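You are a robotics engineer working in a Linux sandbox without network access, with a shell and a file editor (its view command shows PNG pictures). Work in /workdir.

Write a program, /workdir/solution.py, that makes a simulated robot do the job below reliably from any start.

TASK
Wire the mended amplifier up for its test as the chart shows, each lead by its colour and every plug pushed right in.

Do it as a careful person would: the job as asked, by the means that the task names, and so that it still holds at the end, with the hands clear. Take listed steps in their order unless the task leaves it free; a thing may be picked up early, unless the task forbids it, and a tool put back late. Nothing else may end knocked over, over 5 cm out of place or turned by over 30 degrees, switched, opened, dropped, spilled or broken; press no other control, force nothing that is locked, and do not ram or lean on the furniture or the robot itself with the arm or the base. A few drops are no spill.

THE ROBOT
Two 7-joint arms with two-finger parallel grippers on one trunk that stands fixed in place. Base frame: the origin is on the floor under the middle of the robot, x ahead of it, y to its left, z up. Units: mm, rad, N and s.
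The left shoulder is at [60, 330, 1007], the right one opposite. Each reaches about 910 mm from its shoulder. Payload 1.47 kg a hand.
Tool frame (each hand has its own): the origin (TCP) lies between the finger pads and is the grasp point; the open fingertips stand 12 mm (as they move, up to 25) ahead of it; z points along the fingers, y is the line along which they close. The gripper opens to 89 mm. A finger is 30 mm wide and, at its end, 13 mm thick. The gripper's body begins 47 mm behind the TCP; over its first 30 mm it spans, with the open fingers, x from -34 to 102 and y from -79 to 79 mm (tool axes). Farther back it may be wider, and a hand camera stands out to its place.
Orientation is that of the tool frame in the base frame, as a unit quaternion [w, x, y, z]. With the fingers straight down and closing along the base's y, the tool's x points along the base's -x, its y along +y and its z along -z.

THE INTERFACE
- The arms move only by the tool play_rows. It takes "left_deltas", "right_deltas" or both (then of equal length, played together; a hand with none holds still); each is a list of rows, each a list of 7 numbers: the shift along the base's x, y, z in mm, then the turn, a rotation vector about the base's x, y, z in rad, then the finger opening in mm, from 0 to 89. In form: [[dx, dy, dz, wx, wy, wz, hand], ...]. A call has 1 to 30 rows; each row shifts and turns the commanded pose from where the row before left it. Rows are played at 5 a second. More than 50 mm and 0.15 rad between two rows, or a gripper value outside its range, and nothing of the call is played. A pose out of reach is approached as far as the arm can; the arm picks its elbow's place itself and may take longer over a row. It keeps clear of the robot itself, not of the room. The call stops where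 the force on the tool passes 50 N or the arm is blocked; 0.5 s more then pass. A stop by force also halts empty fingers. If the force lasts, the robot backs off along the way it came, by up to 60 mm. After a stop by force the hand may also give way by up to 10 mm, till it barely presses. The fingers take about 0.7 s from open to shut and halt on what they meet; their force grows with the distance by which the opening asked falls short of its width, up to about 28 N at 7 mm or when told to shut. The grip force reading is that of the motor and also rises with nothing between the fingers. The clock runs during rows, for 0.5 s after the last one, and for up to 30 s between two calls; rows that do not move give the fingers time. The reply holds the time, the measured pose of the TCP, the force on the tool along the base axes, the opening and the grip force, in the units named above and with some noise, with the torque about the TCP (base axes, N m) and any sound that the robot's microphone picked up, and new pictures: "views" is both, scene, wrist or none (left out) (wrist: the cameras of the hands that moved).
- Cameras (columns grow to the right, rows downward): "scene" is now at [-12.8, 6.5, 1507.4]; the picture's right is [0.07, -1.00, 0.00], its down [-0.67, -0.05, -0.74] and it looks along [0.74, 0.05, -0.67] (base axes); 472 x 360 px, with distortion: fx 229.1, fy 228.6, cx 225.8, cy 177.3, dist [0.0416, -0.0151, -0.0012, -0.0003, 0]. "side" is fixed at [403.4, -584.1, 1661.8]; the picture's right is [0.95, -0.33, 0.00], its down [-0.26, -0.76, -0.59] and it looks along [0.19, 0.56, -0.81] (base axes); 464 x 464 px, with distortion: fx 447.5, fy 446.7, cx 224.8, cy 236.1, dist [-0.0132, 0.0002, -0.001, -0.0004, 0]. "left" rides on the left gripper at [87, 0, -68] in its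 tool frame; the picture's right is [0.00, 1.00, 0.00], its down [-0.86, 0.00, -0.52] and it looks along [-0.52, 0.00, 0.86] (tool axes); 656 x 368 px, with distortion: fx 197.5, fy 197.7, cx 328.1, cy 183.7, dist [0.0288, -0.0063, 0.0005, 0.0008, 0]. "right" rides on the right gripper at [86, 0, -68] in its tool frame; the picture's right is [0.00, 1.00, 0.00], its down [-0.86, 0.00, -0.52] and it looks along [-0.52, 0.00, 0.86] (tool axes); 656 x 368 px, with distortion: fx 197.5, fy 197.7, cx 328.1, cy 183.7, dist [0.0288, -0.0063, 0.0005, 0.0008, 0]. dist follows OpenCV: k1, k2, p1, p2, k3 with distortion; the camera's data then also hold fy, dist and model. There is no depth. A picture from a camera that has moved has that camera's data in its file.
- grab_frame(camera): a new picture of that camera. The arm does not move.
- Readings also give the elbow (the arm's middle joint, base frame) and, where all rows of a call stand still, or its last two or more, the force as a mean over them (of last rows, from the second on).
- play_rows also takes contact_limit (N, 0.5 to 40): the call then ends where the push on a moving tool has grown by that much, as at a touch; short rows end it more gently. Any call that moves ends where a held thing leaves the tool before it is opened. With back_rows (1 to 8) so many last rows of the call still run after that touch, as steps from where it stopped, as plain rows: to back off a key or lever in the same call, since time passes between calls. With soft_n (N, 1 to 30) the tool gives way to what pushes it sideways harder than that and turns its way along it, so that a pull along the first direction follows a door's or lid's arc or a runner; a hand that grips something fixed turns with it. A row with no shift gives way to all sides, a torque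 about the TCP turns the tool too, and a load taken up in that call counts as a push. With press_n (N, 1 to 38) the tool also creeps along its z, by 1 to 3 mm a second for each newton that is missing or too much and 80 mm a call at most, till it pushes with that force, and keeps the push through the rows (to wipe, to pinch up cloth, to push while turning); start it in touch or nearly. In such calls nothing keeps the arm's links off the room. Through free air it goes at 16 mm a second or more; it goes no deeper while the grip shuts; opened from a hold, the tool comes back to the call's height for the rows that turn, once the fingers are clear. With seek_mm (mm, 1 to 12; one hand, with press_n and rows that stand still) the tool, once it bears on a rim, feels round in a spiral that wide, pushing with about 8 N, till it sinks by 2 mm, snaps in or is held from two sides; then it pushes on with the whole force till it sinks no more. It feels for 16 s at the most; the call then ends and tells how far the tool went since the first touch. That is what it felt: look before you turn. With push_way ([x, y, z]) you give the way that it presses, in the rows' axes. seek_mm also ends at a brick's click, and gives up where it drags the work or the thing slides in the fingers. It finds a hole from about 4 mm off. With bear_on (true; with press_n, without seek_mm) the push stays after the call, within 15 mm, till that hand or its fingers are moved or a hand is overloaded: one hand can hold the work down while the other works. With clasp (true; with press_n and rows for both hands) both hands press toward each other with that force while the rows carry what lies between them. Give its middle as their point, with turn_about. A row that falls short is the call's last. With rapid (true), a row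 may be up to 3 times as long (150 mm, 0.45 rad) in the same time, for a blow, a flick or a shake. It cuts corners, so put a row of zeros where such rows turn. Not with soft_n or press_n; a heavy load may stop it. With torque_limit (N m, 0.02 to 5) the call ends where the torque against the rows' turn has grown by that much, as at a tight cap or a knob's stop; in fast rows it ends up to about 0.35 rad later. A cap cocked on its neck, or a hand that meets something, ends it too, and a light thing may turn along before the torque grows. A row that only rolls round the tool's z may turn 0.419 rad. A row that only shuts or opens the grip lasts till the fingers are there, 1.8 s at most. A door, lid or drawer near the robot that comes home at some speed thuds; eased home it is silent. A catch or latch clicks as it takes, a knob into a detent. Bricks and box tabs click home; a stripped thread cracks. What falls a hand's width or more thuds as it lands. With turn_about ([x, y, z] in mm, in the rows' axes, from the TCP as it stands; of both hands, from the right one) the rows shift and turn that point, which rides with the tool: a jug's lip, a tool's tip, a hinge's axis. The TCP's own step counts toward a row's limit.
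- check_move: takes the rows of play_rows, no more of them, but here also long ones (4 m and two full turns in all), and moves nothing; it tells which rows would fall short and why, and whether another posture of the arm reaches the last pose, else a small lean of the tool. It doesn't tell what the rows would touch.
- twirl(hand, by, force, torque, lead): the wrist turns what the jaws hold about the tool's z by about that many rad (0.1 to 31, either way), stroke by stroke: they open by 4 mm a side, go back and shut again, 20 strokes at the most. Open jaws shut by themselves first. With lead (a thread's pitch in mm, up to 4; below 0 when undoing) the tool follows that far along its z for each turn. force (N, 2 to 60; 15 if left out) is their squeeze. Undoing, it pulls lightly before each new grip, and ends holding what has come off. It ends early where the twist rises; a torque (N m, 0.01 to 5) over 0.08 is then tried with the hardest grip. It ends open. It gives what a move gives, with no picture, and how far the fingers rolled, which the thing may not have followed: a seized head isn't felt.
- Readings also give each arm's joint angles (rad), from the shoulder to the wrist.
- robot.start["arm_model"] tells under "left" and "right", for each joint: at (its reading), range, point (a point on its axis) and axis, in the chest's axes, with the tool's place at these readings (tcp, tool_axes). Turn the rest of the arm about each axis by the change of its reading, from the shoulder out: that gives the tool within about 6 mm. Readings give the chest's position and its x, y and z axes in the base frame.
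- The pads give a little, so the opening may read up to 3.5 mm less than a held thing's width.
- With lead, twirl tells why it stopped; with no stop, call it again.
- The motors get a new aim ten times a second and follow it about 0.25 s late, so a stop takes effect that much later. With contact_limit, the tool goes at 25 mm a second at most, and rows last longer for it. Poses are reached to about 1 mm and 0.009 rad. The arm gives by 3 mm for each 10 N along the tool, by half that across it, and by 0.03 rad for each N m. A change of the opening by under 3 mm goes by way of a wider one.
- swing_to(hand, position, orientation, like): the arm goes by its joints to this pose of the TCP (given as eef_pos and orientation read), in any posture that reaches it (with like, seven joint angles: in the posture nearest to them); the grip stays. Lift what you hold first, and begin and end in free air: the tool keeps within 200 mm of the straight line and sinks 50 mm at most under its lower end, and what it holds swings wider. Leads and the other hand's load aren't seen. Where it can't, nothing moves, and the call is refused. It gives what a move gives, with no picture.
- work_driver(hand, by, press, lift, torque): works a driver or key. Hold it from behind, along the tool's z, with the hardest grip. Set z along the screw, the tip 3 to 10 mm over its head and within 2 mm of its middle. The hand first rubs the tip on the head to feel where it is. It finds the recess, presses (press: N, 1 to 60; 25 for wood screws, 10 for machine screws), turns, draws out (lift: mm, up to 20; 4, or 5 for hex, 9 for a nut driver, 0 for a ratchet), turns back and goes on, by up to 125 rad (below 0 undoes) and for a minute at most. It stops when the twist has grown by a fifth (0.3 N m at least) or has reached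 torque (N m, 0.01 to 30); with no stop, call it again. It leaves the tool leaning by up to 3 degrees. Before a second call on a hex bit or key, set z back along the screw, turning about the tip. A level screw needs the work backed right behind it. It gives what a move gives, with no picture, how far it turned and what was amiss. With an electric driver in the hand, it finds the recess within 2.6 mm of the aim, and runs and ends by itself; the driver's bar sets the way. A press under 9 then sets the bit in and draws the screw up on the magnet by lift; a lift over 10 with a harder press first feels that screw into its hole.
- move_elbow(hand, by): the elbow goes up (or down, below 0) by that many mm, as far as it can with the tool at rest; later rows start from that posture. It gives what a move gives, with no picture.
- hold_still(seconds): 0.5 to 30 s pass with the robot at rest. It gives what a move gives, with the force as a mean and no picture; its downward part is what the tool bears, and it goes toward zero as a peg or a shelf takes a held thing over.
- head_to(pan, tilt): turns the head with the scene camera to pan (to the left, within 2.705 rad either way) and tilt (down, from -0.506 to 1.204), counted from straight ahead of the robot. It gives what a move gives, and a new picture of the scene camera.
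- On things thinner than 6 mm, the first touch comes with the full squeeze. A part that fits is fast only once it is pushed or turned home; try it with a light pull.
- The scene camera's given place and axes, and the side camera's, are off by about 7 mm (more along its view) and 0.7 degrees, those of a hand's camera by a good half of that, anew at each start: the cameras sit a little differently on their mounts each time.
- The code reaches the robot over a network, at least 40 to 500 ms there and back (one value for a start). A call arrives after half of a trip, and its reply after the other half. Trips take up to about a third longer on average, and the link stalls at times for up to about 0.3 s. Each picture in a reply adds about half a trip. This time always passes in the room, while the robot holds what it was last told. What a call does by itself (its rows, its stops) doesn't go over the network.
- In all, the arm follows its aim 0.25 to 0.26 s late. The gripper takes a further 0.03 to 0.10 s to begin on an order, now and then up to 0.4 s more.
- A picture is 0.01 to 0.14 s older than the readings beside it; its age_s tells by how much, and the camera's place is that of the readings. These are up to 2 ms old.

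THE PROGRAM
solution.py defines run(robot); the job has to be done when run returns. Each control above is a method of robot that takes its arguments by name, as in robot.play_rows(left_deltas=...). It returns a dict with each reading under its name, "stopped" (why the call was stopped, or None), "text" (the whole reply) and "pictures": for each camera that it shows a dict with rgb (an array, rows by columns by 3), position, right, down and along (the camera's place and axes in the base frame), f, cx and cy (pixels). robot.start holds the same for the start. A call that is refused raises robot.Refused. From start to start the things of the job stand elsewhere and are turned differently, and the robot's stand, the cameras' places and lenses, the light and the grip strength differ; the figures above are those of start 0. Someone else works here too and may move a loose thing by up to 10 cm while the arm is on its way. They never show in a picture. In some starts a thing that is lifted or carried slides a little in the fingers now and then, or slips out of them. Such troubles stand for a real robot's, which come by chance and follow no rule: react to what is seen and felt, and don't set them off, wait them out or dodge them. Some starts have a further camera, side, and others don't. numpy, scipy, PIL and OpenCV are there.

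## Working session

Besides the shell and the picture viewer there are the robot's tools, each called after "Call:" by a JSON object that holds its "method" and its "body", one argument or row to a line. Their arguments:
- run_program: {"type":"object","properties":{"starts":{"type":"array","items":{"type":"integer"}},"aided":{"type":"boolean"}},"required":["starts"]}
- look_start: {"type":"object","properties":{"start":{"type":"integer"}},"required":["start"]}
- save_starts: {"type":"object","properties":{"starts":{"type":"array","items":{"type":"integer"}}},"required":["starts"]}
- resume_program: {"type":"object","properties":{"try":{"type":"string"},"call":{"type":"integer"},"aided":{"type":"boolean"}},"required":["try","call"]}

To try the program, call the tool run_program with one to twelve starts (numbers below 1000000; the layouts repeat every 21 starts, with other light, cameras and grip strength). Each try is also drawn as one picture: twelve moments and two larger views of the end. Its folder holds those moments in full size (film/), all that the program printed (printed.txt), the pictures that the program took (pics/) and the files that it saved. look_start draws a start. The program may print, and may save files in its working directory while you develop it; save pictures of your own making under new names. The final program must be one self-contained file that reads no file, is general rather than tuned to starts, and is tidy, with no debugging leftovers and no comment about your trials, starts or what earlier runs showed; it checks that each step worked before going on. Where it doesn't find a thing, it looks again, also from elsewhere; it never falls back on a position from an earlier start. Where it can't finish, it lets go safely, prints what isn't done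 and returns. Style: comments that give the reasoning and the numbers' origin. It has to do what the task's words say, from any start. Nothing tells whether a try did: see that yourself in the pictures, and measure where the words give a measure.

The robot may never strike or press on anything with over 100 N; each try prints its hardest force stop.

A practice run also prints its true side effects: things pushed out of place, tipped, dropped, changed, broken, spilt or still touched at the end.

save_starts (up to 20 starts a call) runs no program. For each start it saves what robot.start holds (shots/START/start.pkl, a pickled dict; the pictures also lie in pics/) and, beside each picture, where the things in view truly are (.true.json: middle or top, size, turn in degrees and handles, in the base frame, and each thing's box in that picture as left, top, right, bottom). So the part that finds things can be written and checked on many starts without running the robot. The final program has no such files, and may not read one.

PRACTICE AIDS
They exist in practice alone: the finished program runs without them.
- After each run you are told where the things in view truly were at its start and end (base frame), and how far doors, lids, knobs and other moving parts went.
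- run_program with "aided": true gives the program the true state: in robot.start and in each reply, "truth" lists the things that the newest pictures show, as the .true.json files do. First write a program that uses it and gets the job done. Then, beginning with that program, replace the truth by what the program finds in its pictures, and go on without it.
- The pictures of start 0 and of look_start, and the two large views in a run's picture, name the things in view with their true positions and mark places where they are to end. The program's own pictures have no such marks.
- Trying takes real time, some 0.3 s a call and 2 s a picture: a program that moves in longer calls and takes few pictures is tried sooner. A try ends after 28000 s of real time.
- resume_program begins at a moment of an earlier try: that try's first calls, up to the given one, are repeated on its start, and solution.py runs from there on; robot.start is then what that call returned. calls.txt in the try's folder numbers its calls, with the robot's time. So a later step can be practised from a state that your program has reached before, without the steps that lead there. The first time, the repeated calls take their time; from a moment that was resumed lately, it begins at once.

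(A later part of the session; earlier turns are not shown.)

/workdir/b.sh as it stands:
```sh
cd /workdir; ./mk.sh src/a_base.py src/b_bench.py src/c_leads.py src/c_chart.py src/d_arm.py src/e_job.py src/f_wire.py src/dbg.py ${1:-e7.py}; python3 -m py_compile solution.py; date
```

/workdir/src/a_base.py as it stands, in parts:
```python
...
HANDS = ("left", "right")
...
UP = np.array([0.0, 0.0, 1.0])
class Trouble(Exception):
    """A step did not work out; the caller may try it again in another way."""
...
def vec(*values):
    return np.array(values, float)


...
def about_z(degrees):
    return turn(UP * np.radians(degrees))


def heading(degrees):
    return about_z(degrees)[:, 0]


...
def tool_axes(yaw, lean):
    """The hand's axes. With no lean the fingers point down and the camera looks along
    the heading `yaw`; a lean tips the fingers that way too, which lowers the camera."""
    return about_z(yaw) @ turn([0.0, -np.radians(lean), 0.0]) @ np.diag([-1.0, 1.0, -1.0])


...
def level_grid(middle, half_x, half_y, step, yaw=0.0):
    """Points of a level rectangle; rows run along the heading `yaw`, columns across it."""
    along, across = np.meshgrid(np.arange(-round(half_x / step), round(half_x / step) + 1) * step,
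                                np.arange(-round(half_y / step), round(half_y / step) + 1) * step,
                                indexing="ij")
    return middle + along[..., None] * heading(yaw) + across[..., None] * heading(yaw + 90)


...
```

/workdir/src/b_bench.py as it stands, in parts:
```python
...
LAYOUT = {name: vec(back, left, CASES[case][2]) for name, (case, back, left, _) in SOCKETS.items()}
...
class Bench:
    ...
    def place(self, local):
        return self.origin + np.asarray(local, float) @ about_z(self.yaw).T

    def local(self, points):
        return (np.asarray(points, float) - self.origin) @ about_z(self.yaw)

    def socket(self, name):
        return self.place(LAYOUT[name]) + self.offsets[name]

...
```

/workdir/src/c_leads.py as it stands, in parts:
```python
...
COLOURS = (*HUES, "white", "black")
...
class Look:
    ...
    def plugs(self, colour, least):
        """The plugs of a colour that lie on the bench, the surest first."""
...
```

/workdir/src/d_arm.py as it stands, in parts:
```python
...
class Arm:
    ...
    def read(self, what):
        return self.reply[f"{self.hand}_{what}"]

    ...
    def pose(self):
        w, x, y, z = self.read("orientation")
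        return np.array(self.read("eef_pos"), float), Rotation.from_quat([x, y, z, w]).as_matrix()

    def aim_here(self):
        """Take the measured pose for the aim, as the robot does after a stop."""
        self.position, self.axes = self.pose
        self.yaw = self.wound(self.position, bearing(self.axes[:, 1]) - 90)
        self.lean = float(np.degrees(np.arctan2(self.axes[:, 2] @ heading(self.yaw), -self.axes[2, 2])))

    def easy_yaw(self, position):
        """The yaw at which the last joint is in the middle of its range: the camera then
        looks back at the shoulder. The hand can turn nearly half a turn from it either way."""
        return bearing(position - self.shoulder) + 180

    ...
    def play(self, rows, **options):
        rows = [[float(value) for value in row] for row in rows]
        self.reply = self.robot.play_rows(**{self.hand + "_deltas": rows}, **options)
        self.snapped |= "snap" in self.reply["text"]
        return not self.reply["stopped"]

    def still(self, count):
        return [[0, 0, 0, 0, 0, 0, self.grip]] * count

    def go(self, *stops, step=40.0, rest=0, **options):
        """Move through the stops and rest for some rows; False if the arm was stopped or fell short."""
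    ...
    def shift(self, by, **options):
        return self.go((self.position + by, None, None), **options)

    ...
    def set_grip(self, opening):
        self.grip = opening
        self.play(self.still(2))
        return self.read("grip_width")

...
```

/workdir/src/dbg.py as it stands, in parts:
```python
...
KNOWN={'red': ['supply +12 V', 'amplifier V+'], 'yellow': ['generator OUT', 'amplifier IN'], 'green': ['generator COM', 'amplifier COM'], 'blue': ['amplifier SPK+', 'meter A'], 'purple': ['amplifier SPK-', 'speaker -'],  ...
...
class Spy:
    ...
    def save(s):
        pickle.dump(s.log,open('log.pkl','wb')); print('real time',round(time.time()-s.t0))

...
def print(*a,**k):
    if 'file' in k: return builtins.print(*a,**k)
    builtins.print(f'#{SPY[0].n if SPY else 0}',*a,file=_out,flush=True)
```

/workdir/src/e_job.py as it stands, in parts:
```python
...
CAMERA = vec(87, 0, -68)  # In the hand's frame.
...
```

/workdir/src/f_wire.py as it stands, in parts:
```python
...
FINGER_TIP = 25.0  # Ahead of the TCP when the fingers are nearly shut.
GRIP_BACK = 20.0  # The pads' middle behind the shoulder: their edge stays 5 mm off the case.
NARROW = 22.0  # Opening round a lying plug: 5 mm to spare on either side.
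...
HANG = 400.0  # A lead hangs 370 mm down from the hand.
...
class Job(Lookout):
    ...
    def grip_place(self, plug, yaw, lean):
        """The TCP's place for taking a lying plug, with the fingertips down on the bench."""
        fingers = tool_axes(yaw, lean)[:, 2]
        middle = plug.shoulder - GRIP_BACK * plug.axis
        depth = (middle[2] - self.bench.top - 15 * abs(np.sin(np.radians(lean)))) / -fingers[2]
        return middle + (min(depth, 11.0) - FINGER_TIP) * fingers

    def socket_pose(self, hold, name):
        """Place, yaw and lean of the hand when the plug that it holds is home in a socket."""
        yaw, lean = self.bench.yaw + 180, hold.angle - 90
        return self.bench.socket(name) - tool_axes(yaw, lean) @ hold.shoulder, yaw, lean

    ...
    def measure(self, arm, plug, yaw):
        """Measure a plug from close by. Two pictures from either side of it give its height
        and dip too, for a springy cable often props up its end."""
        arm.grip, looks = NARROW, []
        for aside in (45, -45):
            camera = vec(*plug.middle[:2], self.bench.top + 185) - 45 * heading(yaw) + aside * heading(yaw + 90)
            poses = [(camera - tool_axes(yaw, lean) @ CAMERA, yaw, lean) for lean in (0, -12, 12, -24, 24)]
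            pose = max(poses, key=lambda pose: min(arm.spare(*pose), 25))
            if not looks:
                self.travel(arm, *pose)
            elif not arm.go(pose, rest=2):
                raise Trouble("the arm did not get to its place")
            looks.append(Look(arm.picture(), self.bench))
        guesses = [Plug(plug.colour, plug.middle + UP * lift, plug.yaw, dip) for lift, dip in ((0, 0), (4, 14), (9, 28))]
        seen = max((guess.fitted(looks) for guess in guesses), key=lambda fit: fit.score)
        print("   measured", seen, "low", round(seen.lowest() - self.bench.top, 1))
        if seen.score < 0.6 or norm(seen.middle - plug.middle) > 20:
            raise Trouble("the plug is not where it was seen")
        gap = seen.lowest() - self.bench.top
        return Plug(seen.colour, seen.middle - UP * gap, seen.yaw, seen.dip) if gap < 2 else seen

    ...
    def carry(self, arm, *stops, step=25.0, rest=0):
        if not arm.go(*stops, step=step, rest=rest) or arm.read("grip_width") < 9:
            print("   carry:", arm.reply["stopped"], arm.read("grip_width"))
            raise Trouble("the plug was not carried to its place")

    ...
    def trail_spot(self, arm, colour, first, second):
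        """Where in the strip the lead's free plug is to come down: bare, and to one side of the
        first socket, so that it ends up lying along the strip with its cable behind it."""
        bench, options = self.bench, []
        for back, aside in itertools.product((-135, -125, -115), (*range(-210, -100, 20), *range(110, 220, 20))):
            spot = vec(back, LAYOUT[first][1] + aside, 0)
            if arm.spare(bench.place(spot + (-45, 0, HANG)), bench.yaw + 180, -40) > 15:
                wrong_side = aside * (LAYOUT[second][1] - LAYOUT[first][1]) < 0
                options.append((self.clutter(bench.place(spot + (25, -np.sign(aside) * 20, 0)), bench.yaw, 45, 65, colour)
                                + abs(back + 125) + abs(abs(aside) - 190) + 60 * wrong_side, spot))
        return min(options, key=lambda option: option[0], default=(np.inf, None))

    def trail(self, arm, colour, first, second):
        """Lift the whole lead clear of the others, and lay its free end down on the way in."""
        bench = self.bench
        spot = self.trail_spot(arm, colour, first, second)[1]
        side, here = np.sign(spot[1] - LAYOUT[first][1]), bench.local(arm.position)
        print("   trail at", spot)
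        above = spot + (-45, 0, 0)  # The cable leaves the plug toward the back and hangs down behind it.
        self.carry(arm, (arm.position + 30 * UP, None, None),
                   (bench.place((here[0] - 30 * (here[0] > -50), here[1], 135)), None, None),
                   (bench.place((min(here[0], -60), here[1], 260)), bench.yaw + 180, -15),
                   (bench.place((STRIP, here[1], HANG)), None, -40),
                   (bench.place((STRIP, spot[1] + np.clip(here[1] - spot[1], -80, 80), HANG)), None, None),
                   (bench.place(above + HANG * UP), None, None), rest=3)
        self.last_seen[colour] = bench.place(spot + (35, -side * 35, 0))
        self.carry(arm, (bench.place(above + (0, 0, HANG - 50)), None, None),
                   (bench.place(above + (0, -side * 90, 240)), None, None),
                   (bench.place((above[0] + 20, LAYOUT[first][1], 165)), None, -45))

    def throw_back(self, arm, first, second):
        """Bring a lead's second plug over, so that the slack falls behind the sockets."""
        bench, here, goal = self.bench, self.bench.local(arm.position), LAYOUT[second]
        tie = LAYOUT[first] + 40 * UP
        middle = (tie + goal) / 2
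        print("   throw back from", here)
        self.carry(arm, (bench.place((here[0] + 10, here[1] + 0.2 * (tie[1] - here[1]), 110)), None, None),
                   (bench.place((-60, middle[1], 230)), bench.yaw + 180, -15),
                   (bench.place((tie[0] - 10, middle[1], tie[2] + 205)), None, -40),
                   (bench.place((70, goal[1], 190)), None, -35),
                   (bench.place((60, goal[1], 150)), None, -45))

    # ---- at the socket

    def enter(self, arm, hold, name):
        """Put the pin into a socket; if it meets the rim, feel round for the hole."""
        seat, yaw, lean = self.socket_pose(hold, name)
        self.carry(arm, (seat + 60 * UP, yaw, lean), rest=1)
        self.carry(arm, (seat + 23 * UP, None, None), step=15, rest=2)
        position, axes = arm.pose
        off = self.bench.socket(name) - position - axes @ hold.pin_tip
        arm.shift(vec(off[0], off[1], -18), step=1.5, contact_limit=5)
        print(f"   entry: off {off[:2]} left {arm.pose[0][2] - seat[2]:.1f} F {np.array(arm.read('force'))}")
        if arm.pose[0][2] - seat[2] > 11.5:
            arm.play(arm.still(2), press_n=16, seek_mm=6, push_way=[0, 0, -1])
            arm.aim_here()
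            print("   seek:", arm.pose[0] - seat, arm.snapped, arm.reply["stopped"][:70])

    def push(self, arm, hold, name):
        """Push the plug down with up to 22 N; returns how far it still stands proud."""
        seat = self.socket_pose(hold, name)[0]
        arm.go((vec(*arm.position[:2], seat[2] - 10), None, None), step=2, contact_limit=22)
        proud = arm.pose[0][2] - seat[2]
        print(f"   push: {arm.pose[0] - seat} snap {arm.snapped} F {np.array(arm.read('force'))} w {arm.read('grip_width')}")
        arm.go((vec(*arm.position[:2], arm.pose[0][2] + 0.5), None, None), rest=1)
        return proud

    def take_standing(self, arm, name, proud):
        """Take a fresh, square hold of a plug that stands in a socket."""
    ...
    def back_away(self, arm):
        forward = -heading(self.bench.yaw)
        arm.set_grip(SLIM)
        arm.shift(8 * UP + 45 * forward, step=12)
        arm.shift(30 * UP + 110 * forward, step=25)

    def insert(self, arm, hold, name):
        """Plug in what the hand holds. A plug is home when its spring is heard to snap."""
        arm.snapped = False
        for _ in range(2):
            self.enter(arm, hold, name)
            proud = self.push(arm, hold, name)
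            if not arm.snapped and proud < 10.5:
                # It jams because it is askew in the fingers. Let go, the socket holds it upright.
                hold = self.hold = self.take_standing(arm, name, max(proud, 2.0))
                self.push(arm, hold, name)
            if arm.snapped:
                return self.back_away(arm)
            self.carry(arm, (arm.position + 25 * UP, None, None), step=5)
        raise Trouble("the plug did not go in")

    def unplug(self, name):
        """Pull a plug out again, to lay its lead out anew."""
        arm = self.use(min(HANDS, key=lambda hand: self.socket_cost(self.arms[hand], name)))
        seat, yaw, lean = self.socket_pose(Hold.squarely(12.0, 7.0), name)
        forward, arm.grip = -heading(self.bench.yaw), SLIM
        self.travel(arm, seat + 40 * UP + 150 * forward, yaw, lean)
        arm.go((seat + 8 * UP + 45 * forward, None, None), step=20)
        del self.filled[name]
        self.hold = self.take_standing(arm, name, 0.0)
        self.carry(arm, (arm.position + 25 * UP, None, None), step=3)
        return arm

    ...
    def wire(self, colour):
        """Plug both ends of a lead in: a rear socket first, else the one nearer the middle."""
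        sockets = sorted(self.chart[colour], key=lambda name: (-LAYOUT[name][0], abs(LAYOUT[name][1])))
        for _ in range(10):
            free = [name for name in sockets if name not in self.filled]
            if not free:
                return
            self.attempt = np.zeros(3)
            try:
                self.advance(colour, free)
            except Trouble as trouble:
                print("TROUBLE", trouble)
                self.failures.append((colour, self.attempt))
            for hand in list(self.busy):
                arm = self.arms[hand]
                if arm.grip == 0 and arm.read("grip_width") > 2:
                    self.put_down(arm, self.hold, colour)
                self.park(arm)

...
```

```bash
cd /workdir && python3 - <<'EOF'
s=open('src/f_wire.py').read()
def rep(a,b):
    global s
    assert s.count(a)==1,(s.count(a),a)
    s=s.replace(a,b)
def between(a,b,new):
    global s
    i=s.index(a); j=s.index(b,i); s=s[:i]+new+s[j:]
rep('''            poses = [(camera - tool_axes(yaw, lean) @ CAMERA, yaw, lean) for lean in (0, -12, 12, -24, 24)]
''','''            ways = [(yaw, lean) for lean in (0, -12, 12)] + [(arm.easy_yaw(camera), -25)]
            poses = [(camera - tool_axes(*way) @ CAMERA, *way) for way in ways]
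''')
rep('''        middle = plug.shoulder - GRIP_BACK * plug.axis
        depth = (middle[2]''','''        middle = plug.shoulder - GRIP_BACK * plug.axis
        if lean * np.cos(np.radians(yaw - plug.yaw)) > 11:
            middle = middle + 12 * plug.axis  # The pads' low corner would miss the body's rear end.
        depth = (middle[2]''')
rep('''        middle = plug.shoulder - GRIP_BACK * plug.axis
        past = (arm.pose[0] - middle) @ arm.pose[1][:, 2] + FINGER_TIP
        width = arm.set_grip(0.0) if past > 1.5 else NARROW
''','''        past = plug.middle[2] - (arm.pose[0] + FINGER_TIP * arm.axes[:, 2])[2] + 15 * abs(np.sin(np.radians(lean)))
        width = arm.set_grip(0.0) if past > 3 else NARROW
''')
rep("itertools.product((-135, -125, -115), (*range","itertools.product((-150, -140, -130), (*range")
rep("abs(back + 125) + abs(abs(aside) - 190)","abs(back + 145) + abs(abs(aside) - 170)")
rep('''                   (bench.place(above + HANG * UP), None, None), rest=3)
''','''                   (bench.place(above + HANG * UP), None, None))
        for _ in range(6):
            arm.play(arm.still(2))
''')
between("    def throw_back","    # ---- at the socket",'''    def throw_back(self, arm, first, second):
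        """Bring a lead's second plug over, so that the slack falls behind the sockets."""
        bench, here, goal = self.bench, self.bench.local(arm.position), LAYOUT[second]
        tie = LAYOUT[first] + 40 * UP
        middle = (tie + goal) / 2
        print("   throw back from", here)
        self.carry(arm, (bench.place((here[0] + 10, here[1] + 0.2 * (tie[1] - here[1]), 110)), None, None),
                   (bench.place((-60, middle[1], 230)), bench.yaw + 180, -15),
                   (bench.place((tie[0] - 40, middle[1], tie[2] + 205)), None, -35),
                   (bench.place((goal[0] - 40, goal[1], 170)), None, -30))

''')
between("    def enter(","    def push(",'''    def approach(self, arm, hold, name):
        """Bring the pin over a socket from the front, low down. Loops of cable are thus shoved
        back; from above they would be pressed onto the socket."""
        seat, yaw, lean = self.socket_pose(hold, name)
        before = seat - (LAYOUT[name][0] + 50) * heading(self.bench.yaw)
        self.carry(arm, (before + 60 * UP, yaw, lean), (before + 22 * UP, None, None))
        self.carry(arm, (seat + 22 * UP + 12 * heading(self.bench.yaw), None, None), (seat + 22 * UP, None, None),
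                   step=10, rest=2)

    def sweep(self, arm, hold, name, side):
        """Sweep a cable off the socket with the pin's tip. Sideways it goes in front of the
        neighbouring plugs."""
        start = vec(*self.socket_pose(hold, name)[0][:2], arm.pose[0][2] + 14.0)
        self.carry(arm, (start, None, None), step=4, rest=1)
        start[2] += start[2] - arm.pose[0][2]
        for back, left in ((28, 0), (-18, 0), (-18, 30 * side), (-18, -30 * side), (-18, 0), (0, 0)):
            if not arm.go((start + about_z(self.bench.yaw) @ (back, left, 0), None, None), step=5, contact_limit=8):
                print("   sweep stopped", back, left, arm.read("force"))
                break
        self.carry(arm, (arm.position + 5 * UP, None, None), (start + 5 * UP, None, None), step=5, rest=2)

    def enter(self, arm, hold, name):
        """Put the pin into a socket; if it meets the rim, feel round for the hole."""
        seat = self.socket_pose(hold, name)[0]
        position, axes = arm.pose
        off = self.bench.socket(name) - position - axes @ hold.pin_tip
        arm.shift(vec(off[0], off[1], -1), rest=1)
        arm.go((vec(*arm.position[:2], seat[2] + 5), None, None), step=1.5, contact_limit=5)
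        print(f"   entry: off {off[:2]} left {arm.pose[0][2] - seat[2]:.1f} F {np.array(arm.read('force'))}")
        if arm.pose[0][2] - seat[2] > 11.5:
            arm.play(arm.still(2), press_n=16, seek_mm=6, push_way=[0, 0, -1])
            arm.aim_here()
            print("   seek:", arm.pose[0] - seat, arm.snapped)

''')
between("    def insert(","    def unplug(",'''    def insert(self, arm, hold, name):
        """Plug in what the hand holds. A plug is home when its spring is heard to snap."""
        self.approach(arm, hold, name)
        arm.snapped = False
        for side in (1, -1, 1, 0):
            self.enter(arm, hold, name)
            proud = self.push(arm, hold, name)
            if not arm.snapped and proud < 10.5 and side > 0:
                # It may jam for being askew in the fingers. Let go, the socket holds it upright.
                hold = self.hold = self.take_standing(arm, name, max(proud, 2.0))
                self.push(arm, hold, name)
            if arm.snapped:
                return self.back_away(arm)
            if proud > 10.5 or not side:
                break
            self.sweep(arm, hold, name, side)
        self.carry(arm, (arm.position + 25 * UP, None, None), step=5)
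        raise Trouble("the plug did not go in")

''')
open('src/f_wire.py','w').write(s)
EOF
cat > res.py <<'EOF'
# res.py run "filled colours/sockets" "code": builds a driver that goes on from a recorded moment
import sys,pickle,base64,subprocess
run,filled,code=sys.argv[1:4]
b=base64.b64encode(open(f'runs/{run}/bench.pkl','rb').read()).decode()
open('e8.py','w').write(f'''def run(robot):
    import base64
    robot=Spy(robot); job=Job(robot); bench=job.bench
    bench.__dict__.update(pickle.loads(base64.b64decode("{b}"))); pickle.dump(bench.__dict__,open('bench.pkl','wb'))
    job.chart=KNOWN
    job.grid = level_grid(bench.place((10, 10, 2)), 176, 584, 2.0, bench.yaw); job.litter = {{c: np.zeros(job.grid.shape[:2], bool) for c in COLOURS}}
    job.last_seen={{c:bench.place((-90,0,0)) for c in COLOURS}}
    for f in "{filled}".split(','):
        for c in KNOWN:
            for n in KNOWN[c]:
                if f in (c,n): job.filled[n]=c
    job.busy={{h for h in HANDS if job.arms[h].position[2]<1050}}
    try:
        {code}
    except Exception:
        import traceback; print('CRASH',traceback.format_exc())
    finally:
        robot.save()
''')
subprocess.run(['bash','b.sh','e8.py'])
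EOF
sed -i 's/for _ in range(10):/for _ in range(TRIES):/; s/^HANG = /TRIES = 10\nHANG = /' src/f_wire.py
sed -n '362,366p' runs/010_start0/calls.log | cut -c1-100; sed -n '172,177p' runs/010_start2/calls.log | cut -c1-100
python3 res.py 010_start0 red,blue,black,yellow "globals()['TRIES']=3; job.wire('purple'); job.look_at(bench.place((10,0,0)))"
```

```text
#362 play_ t=822.9 r n=2 p=[564.6 -23.1 770.1] F=[ 0.2 -0.3 0.5] w=21.6 q=[-0.1 1. 0.9 1.4 -0.6 1.2 
#363 play_ t=824.3 r n=4 p=[564.2 -24.5 840.8] F=[ 0.3 0.1 -0.9] w=21.6 q=[-0.1 0.9 0.9 1.4 -0.5 1.3
#364 play_ t=826.1 r n=5 p=[ 564.7 -23.1 1001.2] F=[-0.2 -0.1 1.2] w=21.6 q=[-0. 0.8 1. 1.1 -0.5 1.7
#365 swing t=829.3 r n=0 p=[ 350.9 -459.5 1059.7] F=[ 1. -0.8 -0.5] w=21.6 q=[-0. -0.6 -0.3 2.3 -0.2
#366 play_ t=833.1 r n=15 p=[496. -19.8 925.5] F=[-0.8 -0.5 0.9] w=88.8 q=[ 0.3 0.1 0.4 2.1 -0.4 0.7
#172 play_ cont=3 t=429.6 l n=6 p=[562.6 95.6 769.6] F=[-0.6 1.3 0.6] w=11.4 q=[ 0.2 0.7 0.3 1.6 -0.
#173 play_ t=431.0 l n=2 p=[562.7 95.6 769.7] F=[0.4 0.1 0.2] w=21.8 q=[ 0.2 0.7 0.3 1.6 -0.2 1. 0.1
#174 play_ t=432.5 l n=4 p=[562.7 95.3 839. ] F=[-0.6 -0.4 -0.9] w=21.8 q=[ 0.2 0.6 0.3 1.6 -0.2 1.2
#175 play_ t=434.3 l n=5 p=[562. 96.1 999.7] F=[ 0.8 0.3 -0.4] w=21.8 q=[ 0.2 0.5 0.3 1.3 -0.1 1.6 0
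#176 swing t=437.2 l n=0 p=[ 351.1 459.8 1060.3] F=[ 0.1 -0.3 -0.2] w=21.8 q=[-0.1 -0.6 -0.3 2.3 -0.
#177 play_ t=441.3 l n=13 p=[494.9 100.7 923.6] F=[ 0.4 -0.6 0.1] w=88.3 q=[ 0.2 -0.1 0.3 2.3 -0.3 0
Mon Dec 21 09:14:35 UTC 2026
```

```bash
cd /workdir; wc -l src/*; cat src/d_arm.py
```

```text
  161 src/a_base.py
  135 src/b_bench.py
   63 src/c_chart.py
  158 src/c_leads.py
  110 src/d_arm.py
   35 src/dbg.py
  113 src/e_job.py
  376 src/f_wire.py
 1151 total


# ---------------------------------------------------------------- the arms

class Arm:
    """One arm. Its aim is kept as a place, a yaw and a lean (see tool_axes)."""

    def __init__(self, robot, hand):
        self.robot, self.hand, self.reply = robot, hand, robot.start
        self.shoulder = vec(60, 330 * SIDE[hand], 1007)
        self.grip, self.snapped = 89.0, False
        self.aim_here()

    def read(self, what):
        return self.reply[f"{self.hand}_{what}"]

    @property
    def pose(self):
        w, x, y, z = self.read("orientation")
        return np.array(self.read("eef_pos"), float), Rotation.from_quat([x, y, z, w]).as_matrix()

    def aim_here(self):
        """Take the measured pose for the aim, as the robot does after a stop."""
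        self.position, self.axes = self.pose
        self.yaw = self.wound(self.position, bearing(self.axes[:, 1]) - 90)
        self.lean = float(np.degrees(np.arctan2(self.axes[:, 2] @ heading(self.yaw), -self.axes[2, 2])))

    def easy_yaw(self, position):
        """The yaw at which the last joint is in the middle of its range: the camera then
        looks back at the shoulder. The hand can turn nearly half a turn from it either way."""
        return bearing(position - self.shoulder) + 180

    def wound(self, position, yaw):
        return self.easy_yaw(position) + wrap(yaw - self.easy_yaw(position))

    def spare(self, position, yaw, lean):
        """How far (mm) a pose lies within reach. Upper arm and forearm span 645 mm; the wrist
        is 247 mm behind the TCP and 76 mm to one side of the tool's axis. The last joint's
        turn counts too, with 5 mm to the degree."""
        fingers = tool_axes(yaw, lean)[:, 2]
        span = position - 247 * fingers - self.shoulder
        along = span @ fingers
        stretch = np.hypot(along, np.sqrt(max(span @ span - along ** 2, 0)) - 76)
        return min(645 - stretch, 5 * (160 - abs(wrap(yaw - self.easy_yaw(position)))))

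    def rows_to(self, stops, step):
        """Rows through stops of (place, yaw, lean); None keeps the value."""
        rows, position, axes, yaw, lean = [], self.position, self.axes, self.yaw, self.lean
        for place, new_yaw, new_lean in stops:
            place = position if place is None else np.asarray(place, float)
            new_yaw = yaw if new_yaw is None else self.wound(place, new_yaw)
            new_lean = lean if new_lean is None else new_lean
            askew = turn_of(tool_axes(yaw, lean).T @ axes)
            angle = np.radians(np.hypot(new_yaw - yaw, new_lean - lean)) + norm(askew)
            count = int(max(1, np.ceil(norm(place - position) / step), np.ceil(angle / 0.14)))
            for t in np.arange(1, count + 1) / count:
                new_axes = tool_axes(yaw + t * (new_yaw - yaw), lean + t * (new_lean - lean)) @ turn((1 - t) * askew)
                rows.append([*(place - position) / count, *turn_of(new_axes @ axes.T), self.grip])
                axes = new_axes
            position, yaw, lean = place, new_yaw, new_lean
        return rows, (position, axes, yaw, lean)

    def play(self, rows, **options):
        rows = [[float(value) for value in row] for row in rows]
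        self.reply = self.robot.play_rows(**{self.hand + "_deltas": rows}, **options)
        self.snapped |= "snap" in self.reply["text"]
        return not self.reply["stopped"]

    def still(self, count):
        return [[0, 0, 0, 0, 0, 0, self.grip]] * count

    def go(self, *stops, step=40.0, rest=0, **options):
        """Move through the stops and rest for some rows; False if the arm was stopped or fell short."""
        rows, aim = self.rows_to(stops, step)
        rows += self.still(rest)
        for first in range(0, len(rows), 30):
            if not self.play(rows[first:first + 30], **options):
                self.aim_here()
                return False
        position, axes = self.pose
        if "out of reach" in self.reply["text"] and (
                norm(position - aim[0]) > 4 or norm(turn_of(axes @ aim[1].T)) > 0.03):
            self.aim_here()
            return False
        self.position, self.axes, self.yaw, self.lean = aim
        return True

    def shift(self, by, **options):
        return self.go((self.position + by, None, None), **options)

    def swing(self, place):
        """Go there by the joints, fingers down. This also undoes the twists that an arm
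        gathers along rows: it ends with the elbow up and the wrist straight."""
        x, y, z, w = Rotation.from_matrix(tool_axes(self.easy_yaw(place), 0)).as_quat()
        try:
            self.reply = self.robot.swing_to(hand=self.hand, position=place.tolist(), orientation=[w, x, y, z],
                                             like=[0.6, 0.1, -0.5, 1.9, 0.1, 1.1, 0.0])
        except self.robot.Refused:
            return False
        self.aim_here()
        return not self.reply["stopped"]

    def set_grip(self, opening):
        self.grip = opening
        self.play(self.still(2))
        return self.read("grip_width")

    def picture(self):
        picture = self.robot.grab_frame(camera=self.hand)["pictures"][self.hand]
        return View(picture, self.hand, self.pose, self.read("grip_width"))
```

```bash
cd /workdir; cat src/f_wire.py
```

```text
# ---------------------------------------------------------------- the wiring

# A plug is taken across its body and stood up by tipping the hand. The fingers lean 8 degrees
# toward the pin, so that the hand later slopes down to the socket and clears the cases.
GRIP_ANGLE = 8.0
FINGER_TIP = 25.0  # Ahead of the TCP when the fingers are nearly shut.
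GRIP_BACK = 20.0  # The pads' middle behind the shoulder: their edge stays 5 mm off the case.
NARROW = 22.0  # Opening round a lying plug: 5 mm to spare on either side.
SLIM = 18.0  # Opening at a socket: the fingers then pass between neighbours 30 mm away.
TRIES = 10
HANG = 400.0  # A lead hangs 370 mm down from the hand.
STRIP = -105.0  # The middle of the free strip between the cases and the bench's front edge.


class Hold:
    """How a plug lies in the fingers: its shoulder in the hand's frame, and the angle by which
    its pin points out of the plane of the fingertips."""

    def __init__(self, shoulder, angle):
        self.shoulder, self.angle = shoulder, angle
        self.pin_tip = shoulder + PIN_LENGTH * vec(-np.cos(np.radians(angle)), 0, np.sin(np.radians(angle)))

    @classmethod
    def squarely(cls, angle, depth):
        """The usual hold, with the fingertips `depth` mm past the plug's axis."""
        rise = np.radians(angle)
        return cls(vec(-GRIP_BACK * np.cos(rise), 0, FINGER_TIP - depth + GRIP_BACK * np.sin(rise)), angle)


class Job(Lookout):
    def __init__(self, robot):
        super().__init__(robot)
        self.filled, self.failures = {}, []

    # ---- where the hand has to be

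    def grip_place(self, plug, yaw, lean):
        """The TCP's place for taking a lying plug, with the fingertips down on the bench."""
        fingers = tool_axes(yaw, lean)[:, 2]
        middle = plug.shoulder - GRIP_BACK * plug.axis
        if lean * np.cos(np.radians(yaw - plug.yaw)) > 11:
            middle = middle + 12 * plug.axis  # The pads' low corner would miss the body's rear end.
        depth = (middle[2] - self.bench.top - 15 * abs(np.sin(np.radians(lean)))) / -fingers[2]
        return middle + (min(depth, 11.0) - FINGER_TIP) * fingers

    def socket_pose(self, hold, name):
        """Place, yaw and lean of the hand when the plug that it holds is home in a socket."""
        yaw, lean = self.bench.yaw + 180, hold.angle - 90
        return self.bench.socket(name) - tool_axes(yaw, lean) @ hold.shoulder, yaw, lean

    def room(self, place, yaw, lean):
        """The gap between the hand and the nearest case or standing plug."""
        hand = np.concatenate([np.stack(np.meshgrid(*np.linspace(low, high, 5).T), -1).reshape(-1, 3)
                               for low, high in gripper_boxes(NARROW)])
        local = self.bench.local(place + hand @ tool_axes(yaw, lean).T)
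        boxes = [((CASE_FRONT, right, -10), (CASE_BACK, left, height)) for left, right, height in CASES.values()]
        boxes += [(LAYOUT[name] - (6, 6, 0), LAYOUT[name] + (6, 6, 40)) for name in self.filled]
        return min(np.linalg.norm(np.maximum(np.maximum(np.array(low) - local, local - high), 0), axis=-1).min()
                   for low, high in boxes)

    def socket_cost(self, arm, name):
        """How awkward a socket is for an arm; it grows as the arm has to cross the robot's middle."""
        across = -SIDE[arm.hand] * self.bench.socket(name)[1]
        spare = arm.spare(*self.socket_pose(Hold.squarely(GRIP_ANGLE, 3), name))
        return np.inf if spare < 20 or across > 230 else across / 3 + max(0, across - 130)

    def pick_cost(self, arm, plug, yaw, lean):
        """How awkward it is to take a plug this way, by reach, room and what lies round it."""
        place = self.grip_place(plug, yaw, lean)
        spare, room = arm.spare(place, yaw, lean), self.room(place, yaw, lean)
        if spare < 6 or room < 2:
            return np.inf
        failures = sum(colour == plug.colour and norm(where - plug.middle) < 20 for colour, where in self.failures)
        return (self.clutter(plug.middle, plug.yaw, 25, 26, plug.colour) + max(0, 50 - spare) + 3 * max(0, 15 - room)
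                + 300 * max(0, 0.9 - plug.score) + 200 * failures)

    # ---- taking a plug up

    def find(self, colour):
        """The loose plugs of a lead: it is sought where it was last seen, then along the bench."""
        last = self.last_seen[colour]
        stations = [self.bench.place((back, left, 0)) for back, left in
                    ((-90, 0), (-90, 200), (-90, -200), (0, 420), (0, -420))]
        doubtful = []
        for place in [last] + sorted(stations, key=lambda station: norm(station - last)):
            plugs = self.look_at(place).plugs(colour, 0.65)
            print(colour, "look", self.bench.local(place)[:2], plugs)
            if plugs and plugs[0].score > 0.8:
                self.last_seen[colour] = plugs[0].middle
                return [plug for plug in plugs if plug.score > 0.75]
            doubtful += plugs
        return distinct(doubtful)

    def measure(self, arm, plug, yaw):
        """Measure a plug from close by. Two pictures from either side of it give its height
        and dip too, for a springy cable often props up its end."""
        arm.grip, looks = NARROW, []
        for aside in (45, -45):
            camera = vec(*plug.middle[:2], self.bench.top + 185) - 45 * heading(yaw) + aside * heading(yaw + 90)
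            ways = [(yaw, lean) for lean in (0, -12, 12)] + [(arm.easy_yaw(camera), -25)]
            poses = [(camera - tool_axes(*way) @ CAMERA, *way) for way in ways]
            pose = max(poses, key=lambda pose: min(arm.spare(*pose), 25))
            if not looks:
                self.travel(arm, *pose)
            elif not arm.go(pose, rest=2):
                raise Trouble("the arm did not get to its place")
            looks.append(Look(arm.picture(), self.bench))
        guesses = [Plug(plug.colour, plug.middle + UP * lift, plug.yaw, dip) for lift, dip in ((0, 0), (4, 14), (9, 28))]
        seen = max((guess.fitted(looks) for guess in guesses), key=lambda fit: fit.score)
        print("   measured", seen, "low", round(seen.lowest() - self.bench.top, 1))
        if seen.score < 0.6 or norm(seen.middle - plug.middle) > 20:
            raise Trouble("the plug is not where it was seen")
        gap = seen.lowest() - self.bench.top
        return Plug(seen.colour, seen.middle - UP * gap, seen.yaw, seen.dip) if gap < 2 else seen

    def take(self, arm, plug, yaw, lean):
        """Grip a lying plug and tell how it sits in the fingers."""
        place = self.grip_place(plug, yaw, lean)
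        if not arm.go((place + 45 * UP, yaw, lean), (place + 7 * UP, None, None), step=20, rest=1):
            raise Trouble("the hand did not get down to the plug")
        arm.shift(place - 1.5 * UP - arm.pose[0], step=1.5, contact_limit=3)
        short = arm.pose[0][2] - place[2]
        # Fingers that stop short stand on another lead, or on the plug itself.
        past = plug.middle[2] - (arm.pose[0] + FINGER_TIP * arm.axes[:, 2])[2] + 15 * abs(np.sin(np.radians(lean)))
        width = arm.set_grip(0.0) if past > 3 else NARROW
        position, axes = arm.pose
        shoulder = axes.T @ (plug.shoulder - position) * (1, 0, 1)
        pin = axes.T @ plug.axis
        hold = Hold(shoulder, np.degrees(np.arctan2(pin[2], -pin[0])))
        print(f"   take: short {short:.1f} past {past:.1f} width {width} shoulder {shoulder} angle {hold.angle:.1f}")
        if not 9.5 < width < 13.2:
            self.let_go(arm)
            raise Trouble("the fingers did not close on one plug")
        return hold

    def let_go(self, arm):
        arm.set_grip(NARROW)
        arm.shift(70 * UP, step=20)

    def carry(self, arm, *stops, step=25.0, rest=0):
        if not arm.go(*stops, step=step, rest=rest) or arm.read("grip_width") < 9:
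            print("   carry:", arm.reply["stopped"], arm.read("grip_width"))
            raise Trouble("the plug was not carried to its place")

    def put_down(self, arm, hold, colour):
        """Lay the held plug on a bare part of the bench, where either arm can take it well."""
        bench = self.bench
        tether = [bench.socket(name) for name in self.filled if self.filled[name] == colour]
        anchor = tether[0] if tether else arm.position
        flipped = abs(hold.angle) > 90
        lean = wrap(hold.angle + 180) if flipped else hold.angle
        options = []
        for back, left in itertools.product((-115, -90, -40, 10), range(-480, 481, 30)):
            middle = bench.place((back, left, PLUG_RADIUS))
            plug = Plug(colour, middle, bearing(middle - anchor))
            plug.score, yaw = 1.0, plug.yaw + 180 * flipped
            if 90 < norm(middle - anchor) < 230:
                options.append((self.pick_cost(arm, plug, plug.yaw, GRIP_ANGLE) + self.pick_cost(arm, plug, yaw, lean)
                                + norm(middle - arm.position) / 5, plug, yaw))
        cost, plug, yaw = min(options, key=lambda option: option[0], default=(np.inf, None, None))
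        print("   put down", cost, plug)
        if cost < np.inf:
            place = self.grip_place(plug, yaw, lean)
            z = max(arm.position[2], bench.top + (130 if tether or arm.lean < -45 else 90))
            arm.go((vec(*arm.position[:2], z), None, None), (vec(*place[:2], z), yaw, lean),
                   (place + 15 * UP, None, None), step=25)
            self.last_seen[colour] = plug.middle
        arm.go((vec(*arm.position[:2], bench.top + 20), None, None), step=4, contact_limit=3)
        self.let_go(arm)

    # ---- carrying a plug to its socket

    def trail_spot(self, arm, colour, first, second):
        """Where in the strip the lead's free plug is to come down: bare, and to one side of the
        first socket, so that it ends up lying along the strip with its cable behind it."""
        bench, options = self.bench, []
        for back, aside in itertools.product((-150, -140, -130), (*range(-210, -100, 20), *range(110, 220, 20))):
            spot = vec(back, LAYOUT[first][1] + aside, 0)
            if arm.spare(bench.place(spot + (-45, 0, HANG)), bench.yaw + 180, -40) > 15:
                wrong_side = aside * (LAYOUT[second][1] - LAYOUT[first][1]) < 0
                options.append((self.clutter(bench.place(spot + (25, -np.sign(aside) * 20, 0)), bench.yaw, 45, 65, colour)
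                                + abs(back + 145) + abs(abs(aside) - 170) + 60 * wrong_side, spot))
        return min(options, key=lambda option: option[0], default=(np.inf, None))

    def trail(self, arm, colour, first, second):
        """Lift the whole lead clear of the others, and lay its free end down on the way in."""
        bench = self.bench
        spot = self.trail_spot(arm, colour, first, second)[1]
        side, here = np.sign(spot[1] - LAYOUT[first][1]), bench.local(arm.position)
        print("   trail at", spot)
        above = spot + (-45, 0, 0)  # The cable leaves the plug toward the back and hangs down behind it.
        self.carry(arm, (arm.position + 30 * UP, None, None),
                   (bench.place((here[0] - 30 * (here[0] > -50), here[1], 135)), None, None),
                   (bench.place((min(here[0], -60), here[1], 260)), bench.yaw + 180, -15),
                   (bench.place((STRIP, here[1], HANG)), None, -40),
                   (bench.place((STRIP, spot[1] + np.clip(here[1] - spot[1], -80, 80), HANG)), None, None),
                   (bench.place(above + HANG * UP), None, None))
        for _ in range(6):
            arm.play(arm.still(2))
        self.last_seen[colour] = bench.place(spot + (35, -side * 35, 0))
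        self.carry(arm, (bench.place(above + (0, 0, HANG - 50)), None, None),
                   (bench.place(above + (0, -side * 90, 240)), None, None),
                   (bench.place((above[0] + 20, LAYOUT[first][1], 165)), None, -45))

    def throw_back(self, arm, first, second):
        """Bring a lead's second plug over, so that the slack falls behind the sockets."""
        bench, here, goal = self.bench, self.bench.local(arm.position), LAYOUT[second]
        tie = LAYOUT[first] + 40 * UP
        middle = (tie + goal) / 2
        print("   throw back from", here)
        self.carry(arm, (bench.place((here[0] + 10, here[1] + 0.2 * (tie[1] - here[1]), 110)), None, None),
                   (bench.place((-60, middle[1], 230)), bench.yaw + 180, -15),
                   (bench.place((tie[0] - 40, middle[1], tie[2] + 205)), None, -35),
                   (bench.place((goal[0] - 40, goal[1], 170)), None, -30))

    # ---- at the socket

    def approach(self, arm, hold, name):
        """Bring the pin over a socket from the front, low down. Loops of cable are thus shoved
        back; from above they would be pressed onto the socket."""
        seat, yaw, lean = self.socket_pose(hold, name)
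        before = seat - (LAYOUT[name][0] + 50) * heading(self.bench.yaw)
        self.carry(arm, (before + 60 * UP, yaw, lean), (before + 22 * UP, None, None))
        self.carry(arm, (seat + 22 * UP + 12 * heading(self.bench.yaw), None, None), (seat + 22 * UP, None, None),
                   step=10, rest=2)

    def sweep(self, arm, hold, name, side):
        """Sweep a cable off the socket with the pin's tip. Sideways it goes in front of the
        neighbouring plugs."""
        start = vec(*self.socket_pose(hold, name)[0][:2], arm.pose[0][2] + 14.0)
        self.carry(arm, (start, None, None), step=4, rest=1)
        start[2] += start[2] - arm.pose[0][2]
        for back, left in ((28, 0), (-18, 0), (-18, 30 * side), (-18, -30 * side), (-18, 0), (0, 0)):
            if not arm.go((start + about_z(self.bench.yaw) @ (back, left, 0), None, None), step=5, contact_limit=8):
                print("   sweep stopped", back, left, arm.read("force"))
                break
        self.carry(arm, (arm.position + 5 * UP, None, None), (start + 5 * UP, None, None), step=5, rest=2)

    def enter(self, arm, hold, name):
        """Put the pin into a socket; if it meets the rim, feel round for the hole."""
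        seat = self.socket_pose(hold, name)[0]
        position, axes = arm.pose
        off = self.bench.socket(name) - position - axes @ hold.pin_tip
        arm.shift(vec(off[0], off[1], -1), rest=1)
        arm.go((vec(*arm.position[:2], seat[2] + 5), None, None), step=1.5, contact_limit=5)
        print(f"   entry: off {off[:2]} left {arm.pose[0][2] - seat[2]:.1f} F {np.array(arm.read('force'))}")
        if arm.pose[0][2] - seat[2] > 11.5:
            arm.play(arm.still(2), press_n=16, seek_mm=6, push_way=[0, 0, -1])
            arm.aim_here()
            print("   seek:", arm.pose[0] - seat, arm.snapped)

    def push(self, arm, hold, name):
        """Push the plug down with up to 22 N; returns how far it still stands proud."""
        seat = self.socket_pose(hold, name)[0]
        arm.go((vec(*arm.position[:2], seat[2] - 10), None, None), step=2, contact_limit=22)
        proud = arm.pose[0][2] - seat[2]
        print(f"   push: {arm.pose[0] - seat} snap {arm.snapped} F {np.array(arm.read('force'))} w {arm.read('grip_width')}")
        arm.go((vec(*arm.position[:2], arm.pose[0][2] + 0.5), None, None), rest=1)
        return proud

    def take_standing(self, arm, name, proud):
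        """Take a fresh, square hold of a plug that stands in a socket."""
        hold = Hold.squarely(12.0, 7.0)
        seat, yaw, lean = self.socket_pose(hold, name)
        arm.set_grip(SLIM)
        arm.go((seat + (proud + 1) * UP, yaw, lean), step=10, rest=2)
        if not 9.5 < arm.set_grip(0.0) < 13.2:
            self.back_away(arm)
            raise Trouble("no plug stands in the socket")
        return hold

    def back_away(self, arm):
        forward = -heading(self.bench.yaw)
        arm.set_grip(SLIM)
        arm.shift(8 * UP + 45 * forward, step=12)
        arm.shift(30 * UP + 110 * forward, step=25)

    def insert(self, arm, hold, name):
        """Plug in what the hand holds. A plug is home when its spring is heard to snap."""
        self.approach(arm, hold, name)
        arm.snapped = False
        for side in (1, -1, 1, 0):
            self.enter(arm, hold, name)
            proud = self.push(arm, hold, name)
            if not arm.snapped and proud < 10.5 and side > 0:
                # It may jam for being askew in the fingers. Let go, the socket holds it upright.
                hold = self.hold = self.take_standing(arm, name, max(proud, 2.0))
                self.push(arm, hold, name)
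            if arm.snapped:
                return self.back_away(arm)
            if proud > 10.5 or not side:
                break
            self.sweep(arm, hold, name, side)
        self.carry(arm, (arm.position + 25 * UP, None, None), step=5)
        raise Trouble("the plug did not go in")

    def unplug(self, name):
        """Pull a plug out again, to lay its lead out anew."""
        arm = self.use(min(HANDS, key=lambda hand: self.socket_cost(self.arms[hand], name)))
        seat, yaw, lean = self.socket_pose(Hold.squarely(12.0, 7.0), name)
        forward, arm.grip = -heading(self.bench.yaw), SLIM
        self.travel(arm, seat + 40 * UP + 150 * forward, yaw, lean)
        arm.go((seat + 8 * UP + 45 * forward, None, None), step=20)
        del self.filled[name]
        self.hold = self.take_standing(arm, name, 0.0)
        self.carry(arm, (arm.position + 25 * UP, None, None), step=3)
        return arm

    # ---- the job

    def choose(self, plugs, colour, free):
        """The best way to take one of the plugs, and whether it leads straight to the socket.
        If none does, a plug is taken any way round and only moved to a better place."""
        options = []
        for plug, arm in itertools.product(plugs, self.arms.values()):
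            onward = self.socket_cost(arm, free[0])
            if len(free) == 2:
                onward += min(self.trail_spot(arm, colour, *free)[0], 1e9) / 5
            options.append((self.pick_cost(arm, plug, plug.yaw, GRIP_ANGLE) + onward, arm, plug, 0, None))
            options += [(self.pick_cost(arm, plug, plug.yaw + flip, lean) + 400 + abs(lean), arm, plug, flip, lean)
                        for flip in (0, 180) for lean in (0, -12, 12, -24, 24)]
        return min(options, key=lambda option: option[0], default=(np.inf,) * 5)

    def advance(self, colour, free):
        """One step with a lead: plug one end in, or at least put it where that can be done."""
        cost, arm, plug, flip, lean = self.choose(self.find(colour), colour, free)
        stuck = sum(failed == colour for failed, _ in self.failures) % 4 == 3
        if len(free) == 1 and (cost > 1e6 or stuck):
            plugged = next(name for name in self.chart[colour] if name in self.filled)
            print("   unplug", plugged)
            self.failures.append((colour, np.zeros(3)))
            arm, free, lean = self.unplug(plugged), [plugged, free[0]], None
        elif cost > 1e6:
            raise Trouble("no plug of the lead can be taken")
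        else:
            print(f"   {arm.hand} takes {plug} cost {cost:.0f} flip {flip} lean {lean}")
            self.attempt = plug.middle
            plug = self.measure(self.use(arm.hand), plug, plug.yaw + flip)
            self.hold = self.take(arm, plug, plug.yaw + flip, max(GRIP_ANGLE - plug.dip, 0) if lean is None else lean)
        if lean is not None:
            return self.put_down(arm, self.hold, colour)
        if len(free) == 2:
            self.trail(arm, colour, *free)
        else:
            self.throw_back(arm, next(name for name in self.chart[colour] if name in self.filled), free[0])
        self.insert(arm, self.hold, free[0])
        self.filled[free[0]] = colour

    def wire(self, colour):
        """Plug both ends of a lead in: a rear socket first, else the one nearer the middle."""
        sockets = sorted(self.chart[colour], key=lambda name: (-LAYOUT[name][0], abs(LAYOUT[name][1])))
        for _ in range(TRIES):
            free = [name for name in sockets if name not in self.filled]
            if not free:
                return
            self.attempt = np.zeros(3)
            try:
                self.advance(colour, free)
            except Trouble as trouble:
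                print("TROUBLE", trouble)
                self.failures.append((colour, self.attempt))
            for hand in list(self.busy):
                arm = self.arms[hand]
                if arm.grip == 0 and arm.read("grip_width") > 2:
                    self.put_down(arm, self.hold, colour)
                self.park(arm)

    def order(self):
        """Leads with a rear socket come first, as plugs in front would bar the hand's way to it;
        among equals, those that lie in the strip, which the others need."""
        def rank(colour):
            return (-max(LAYOUT[name][0] for name in self.chart[colour]),
                    abs(self.bench.local(self.last_seen[colour])[1]))
        return sorted(COLOURS, key=rank)
```

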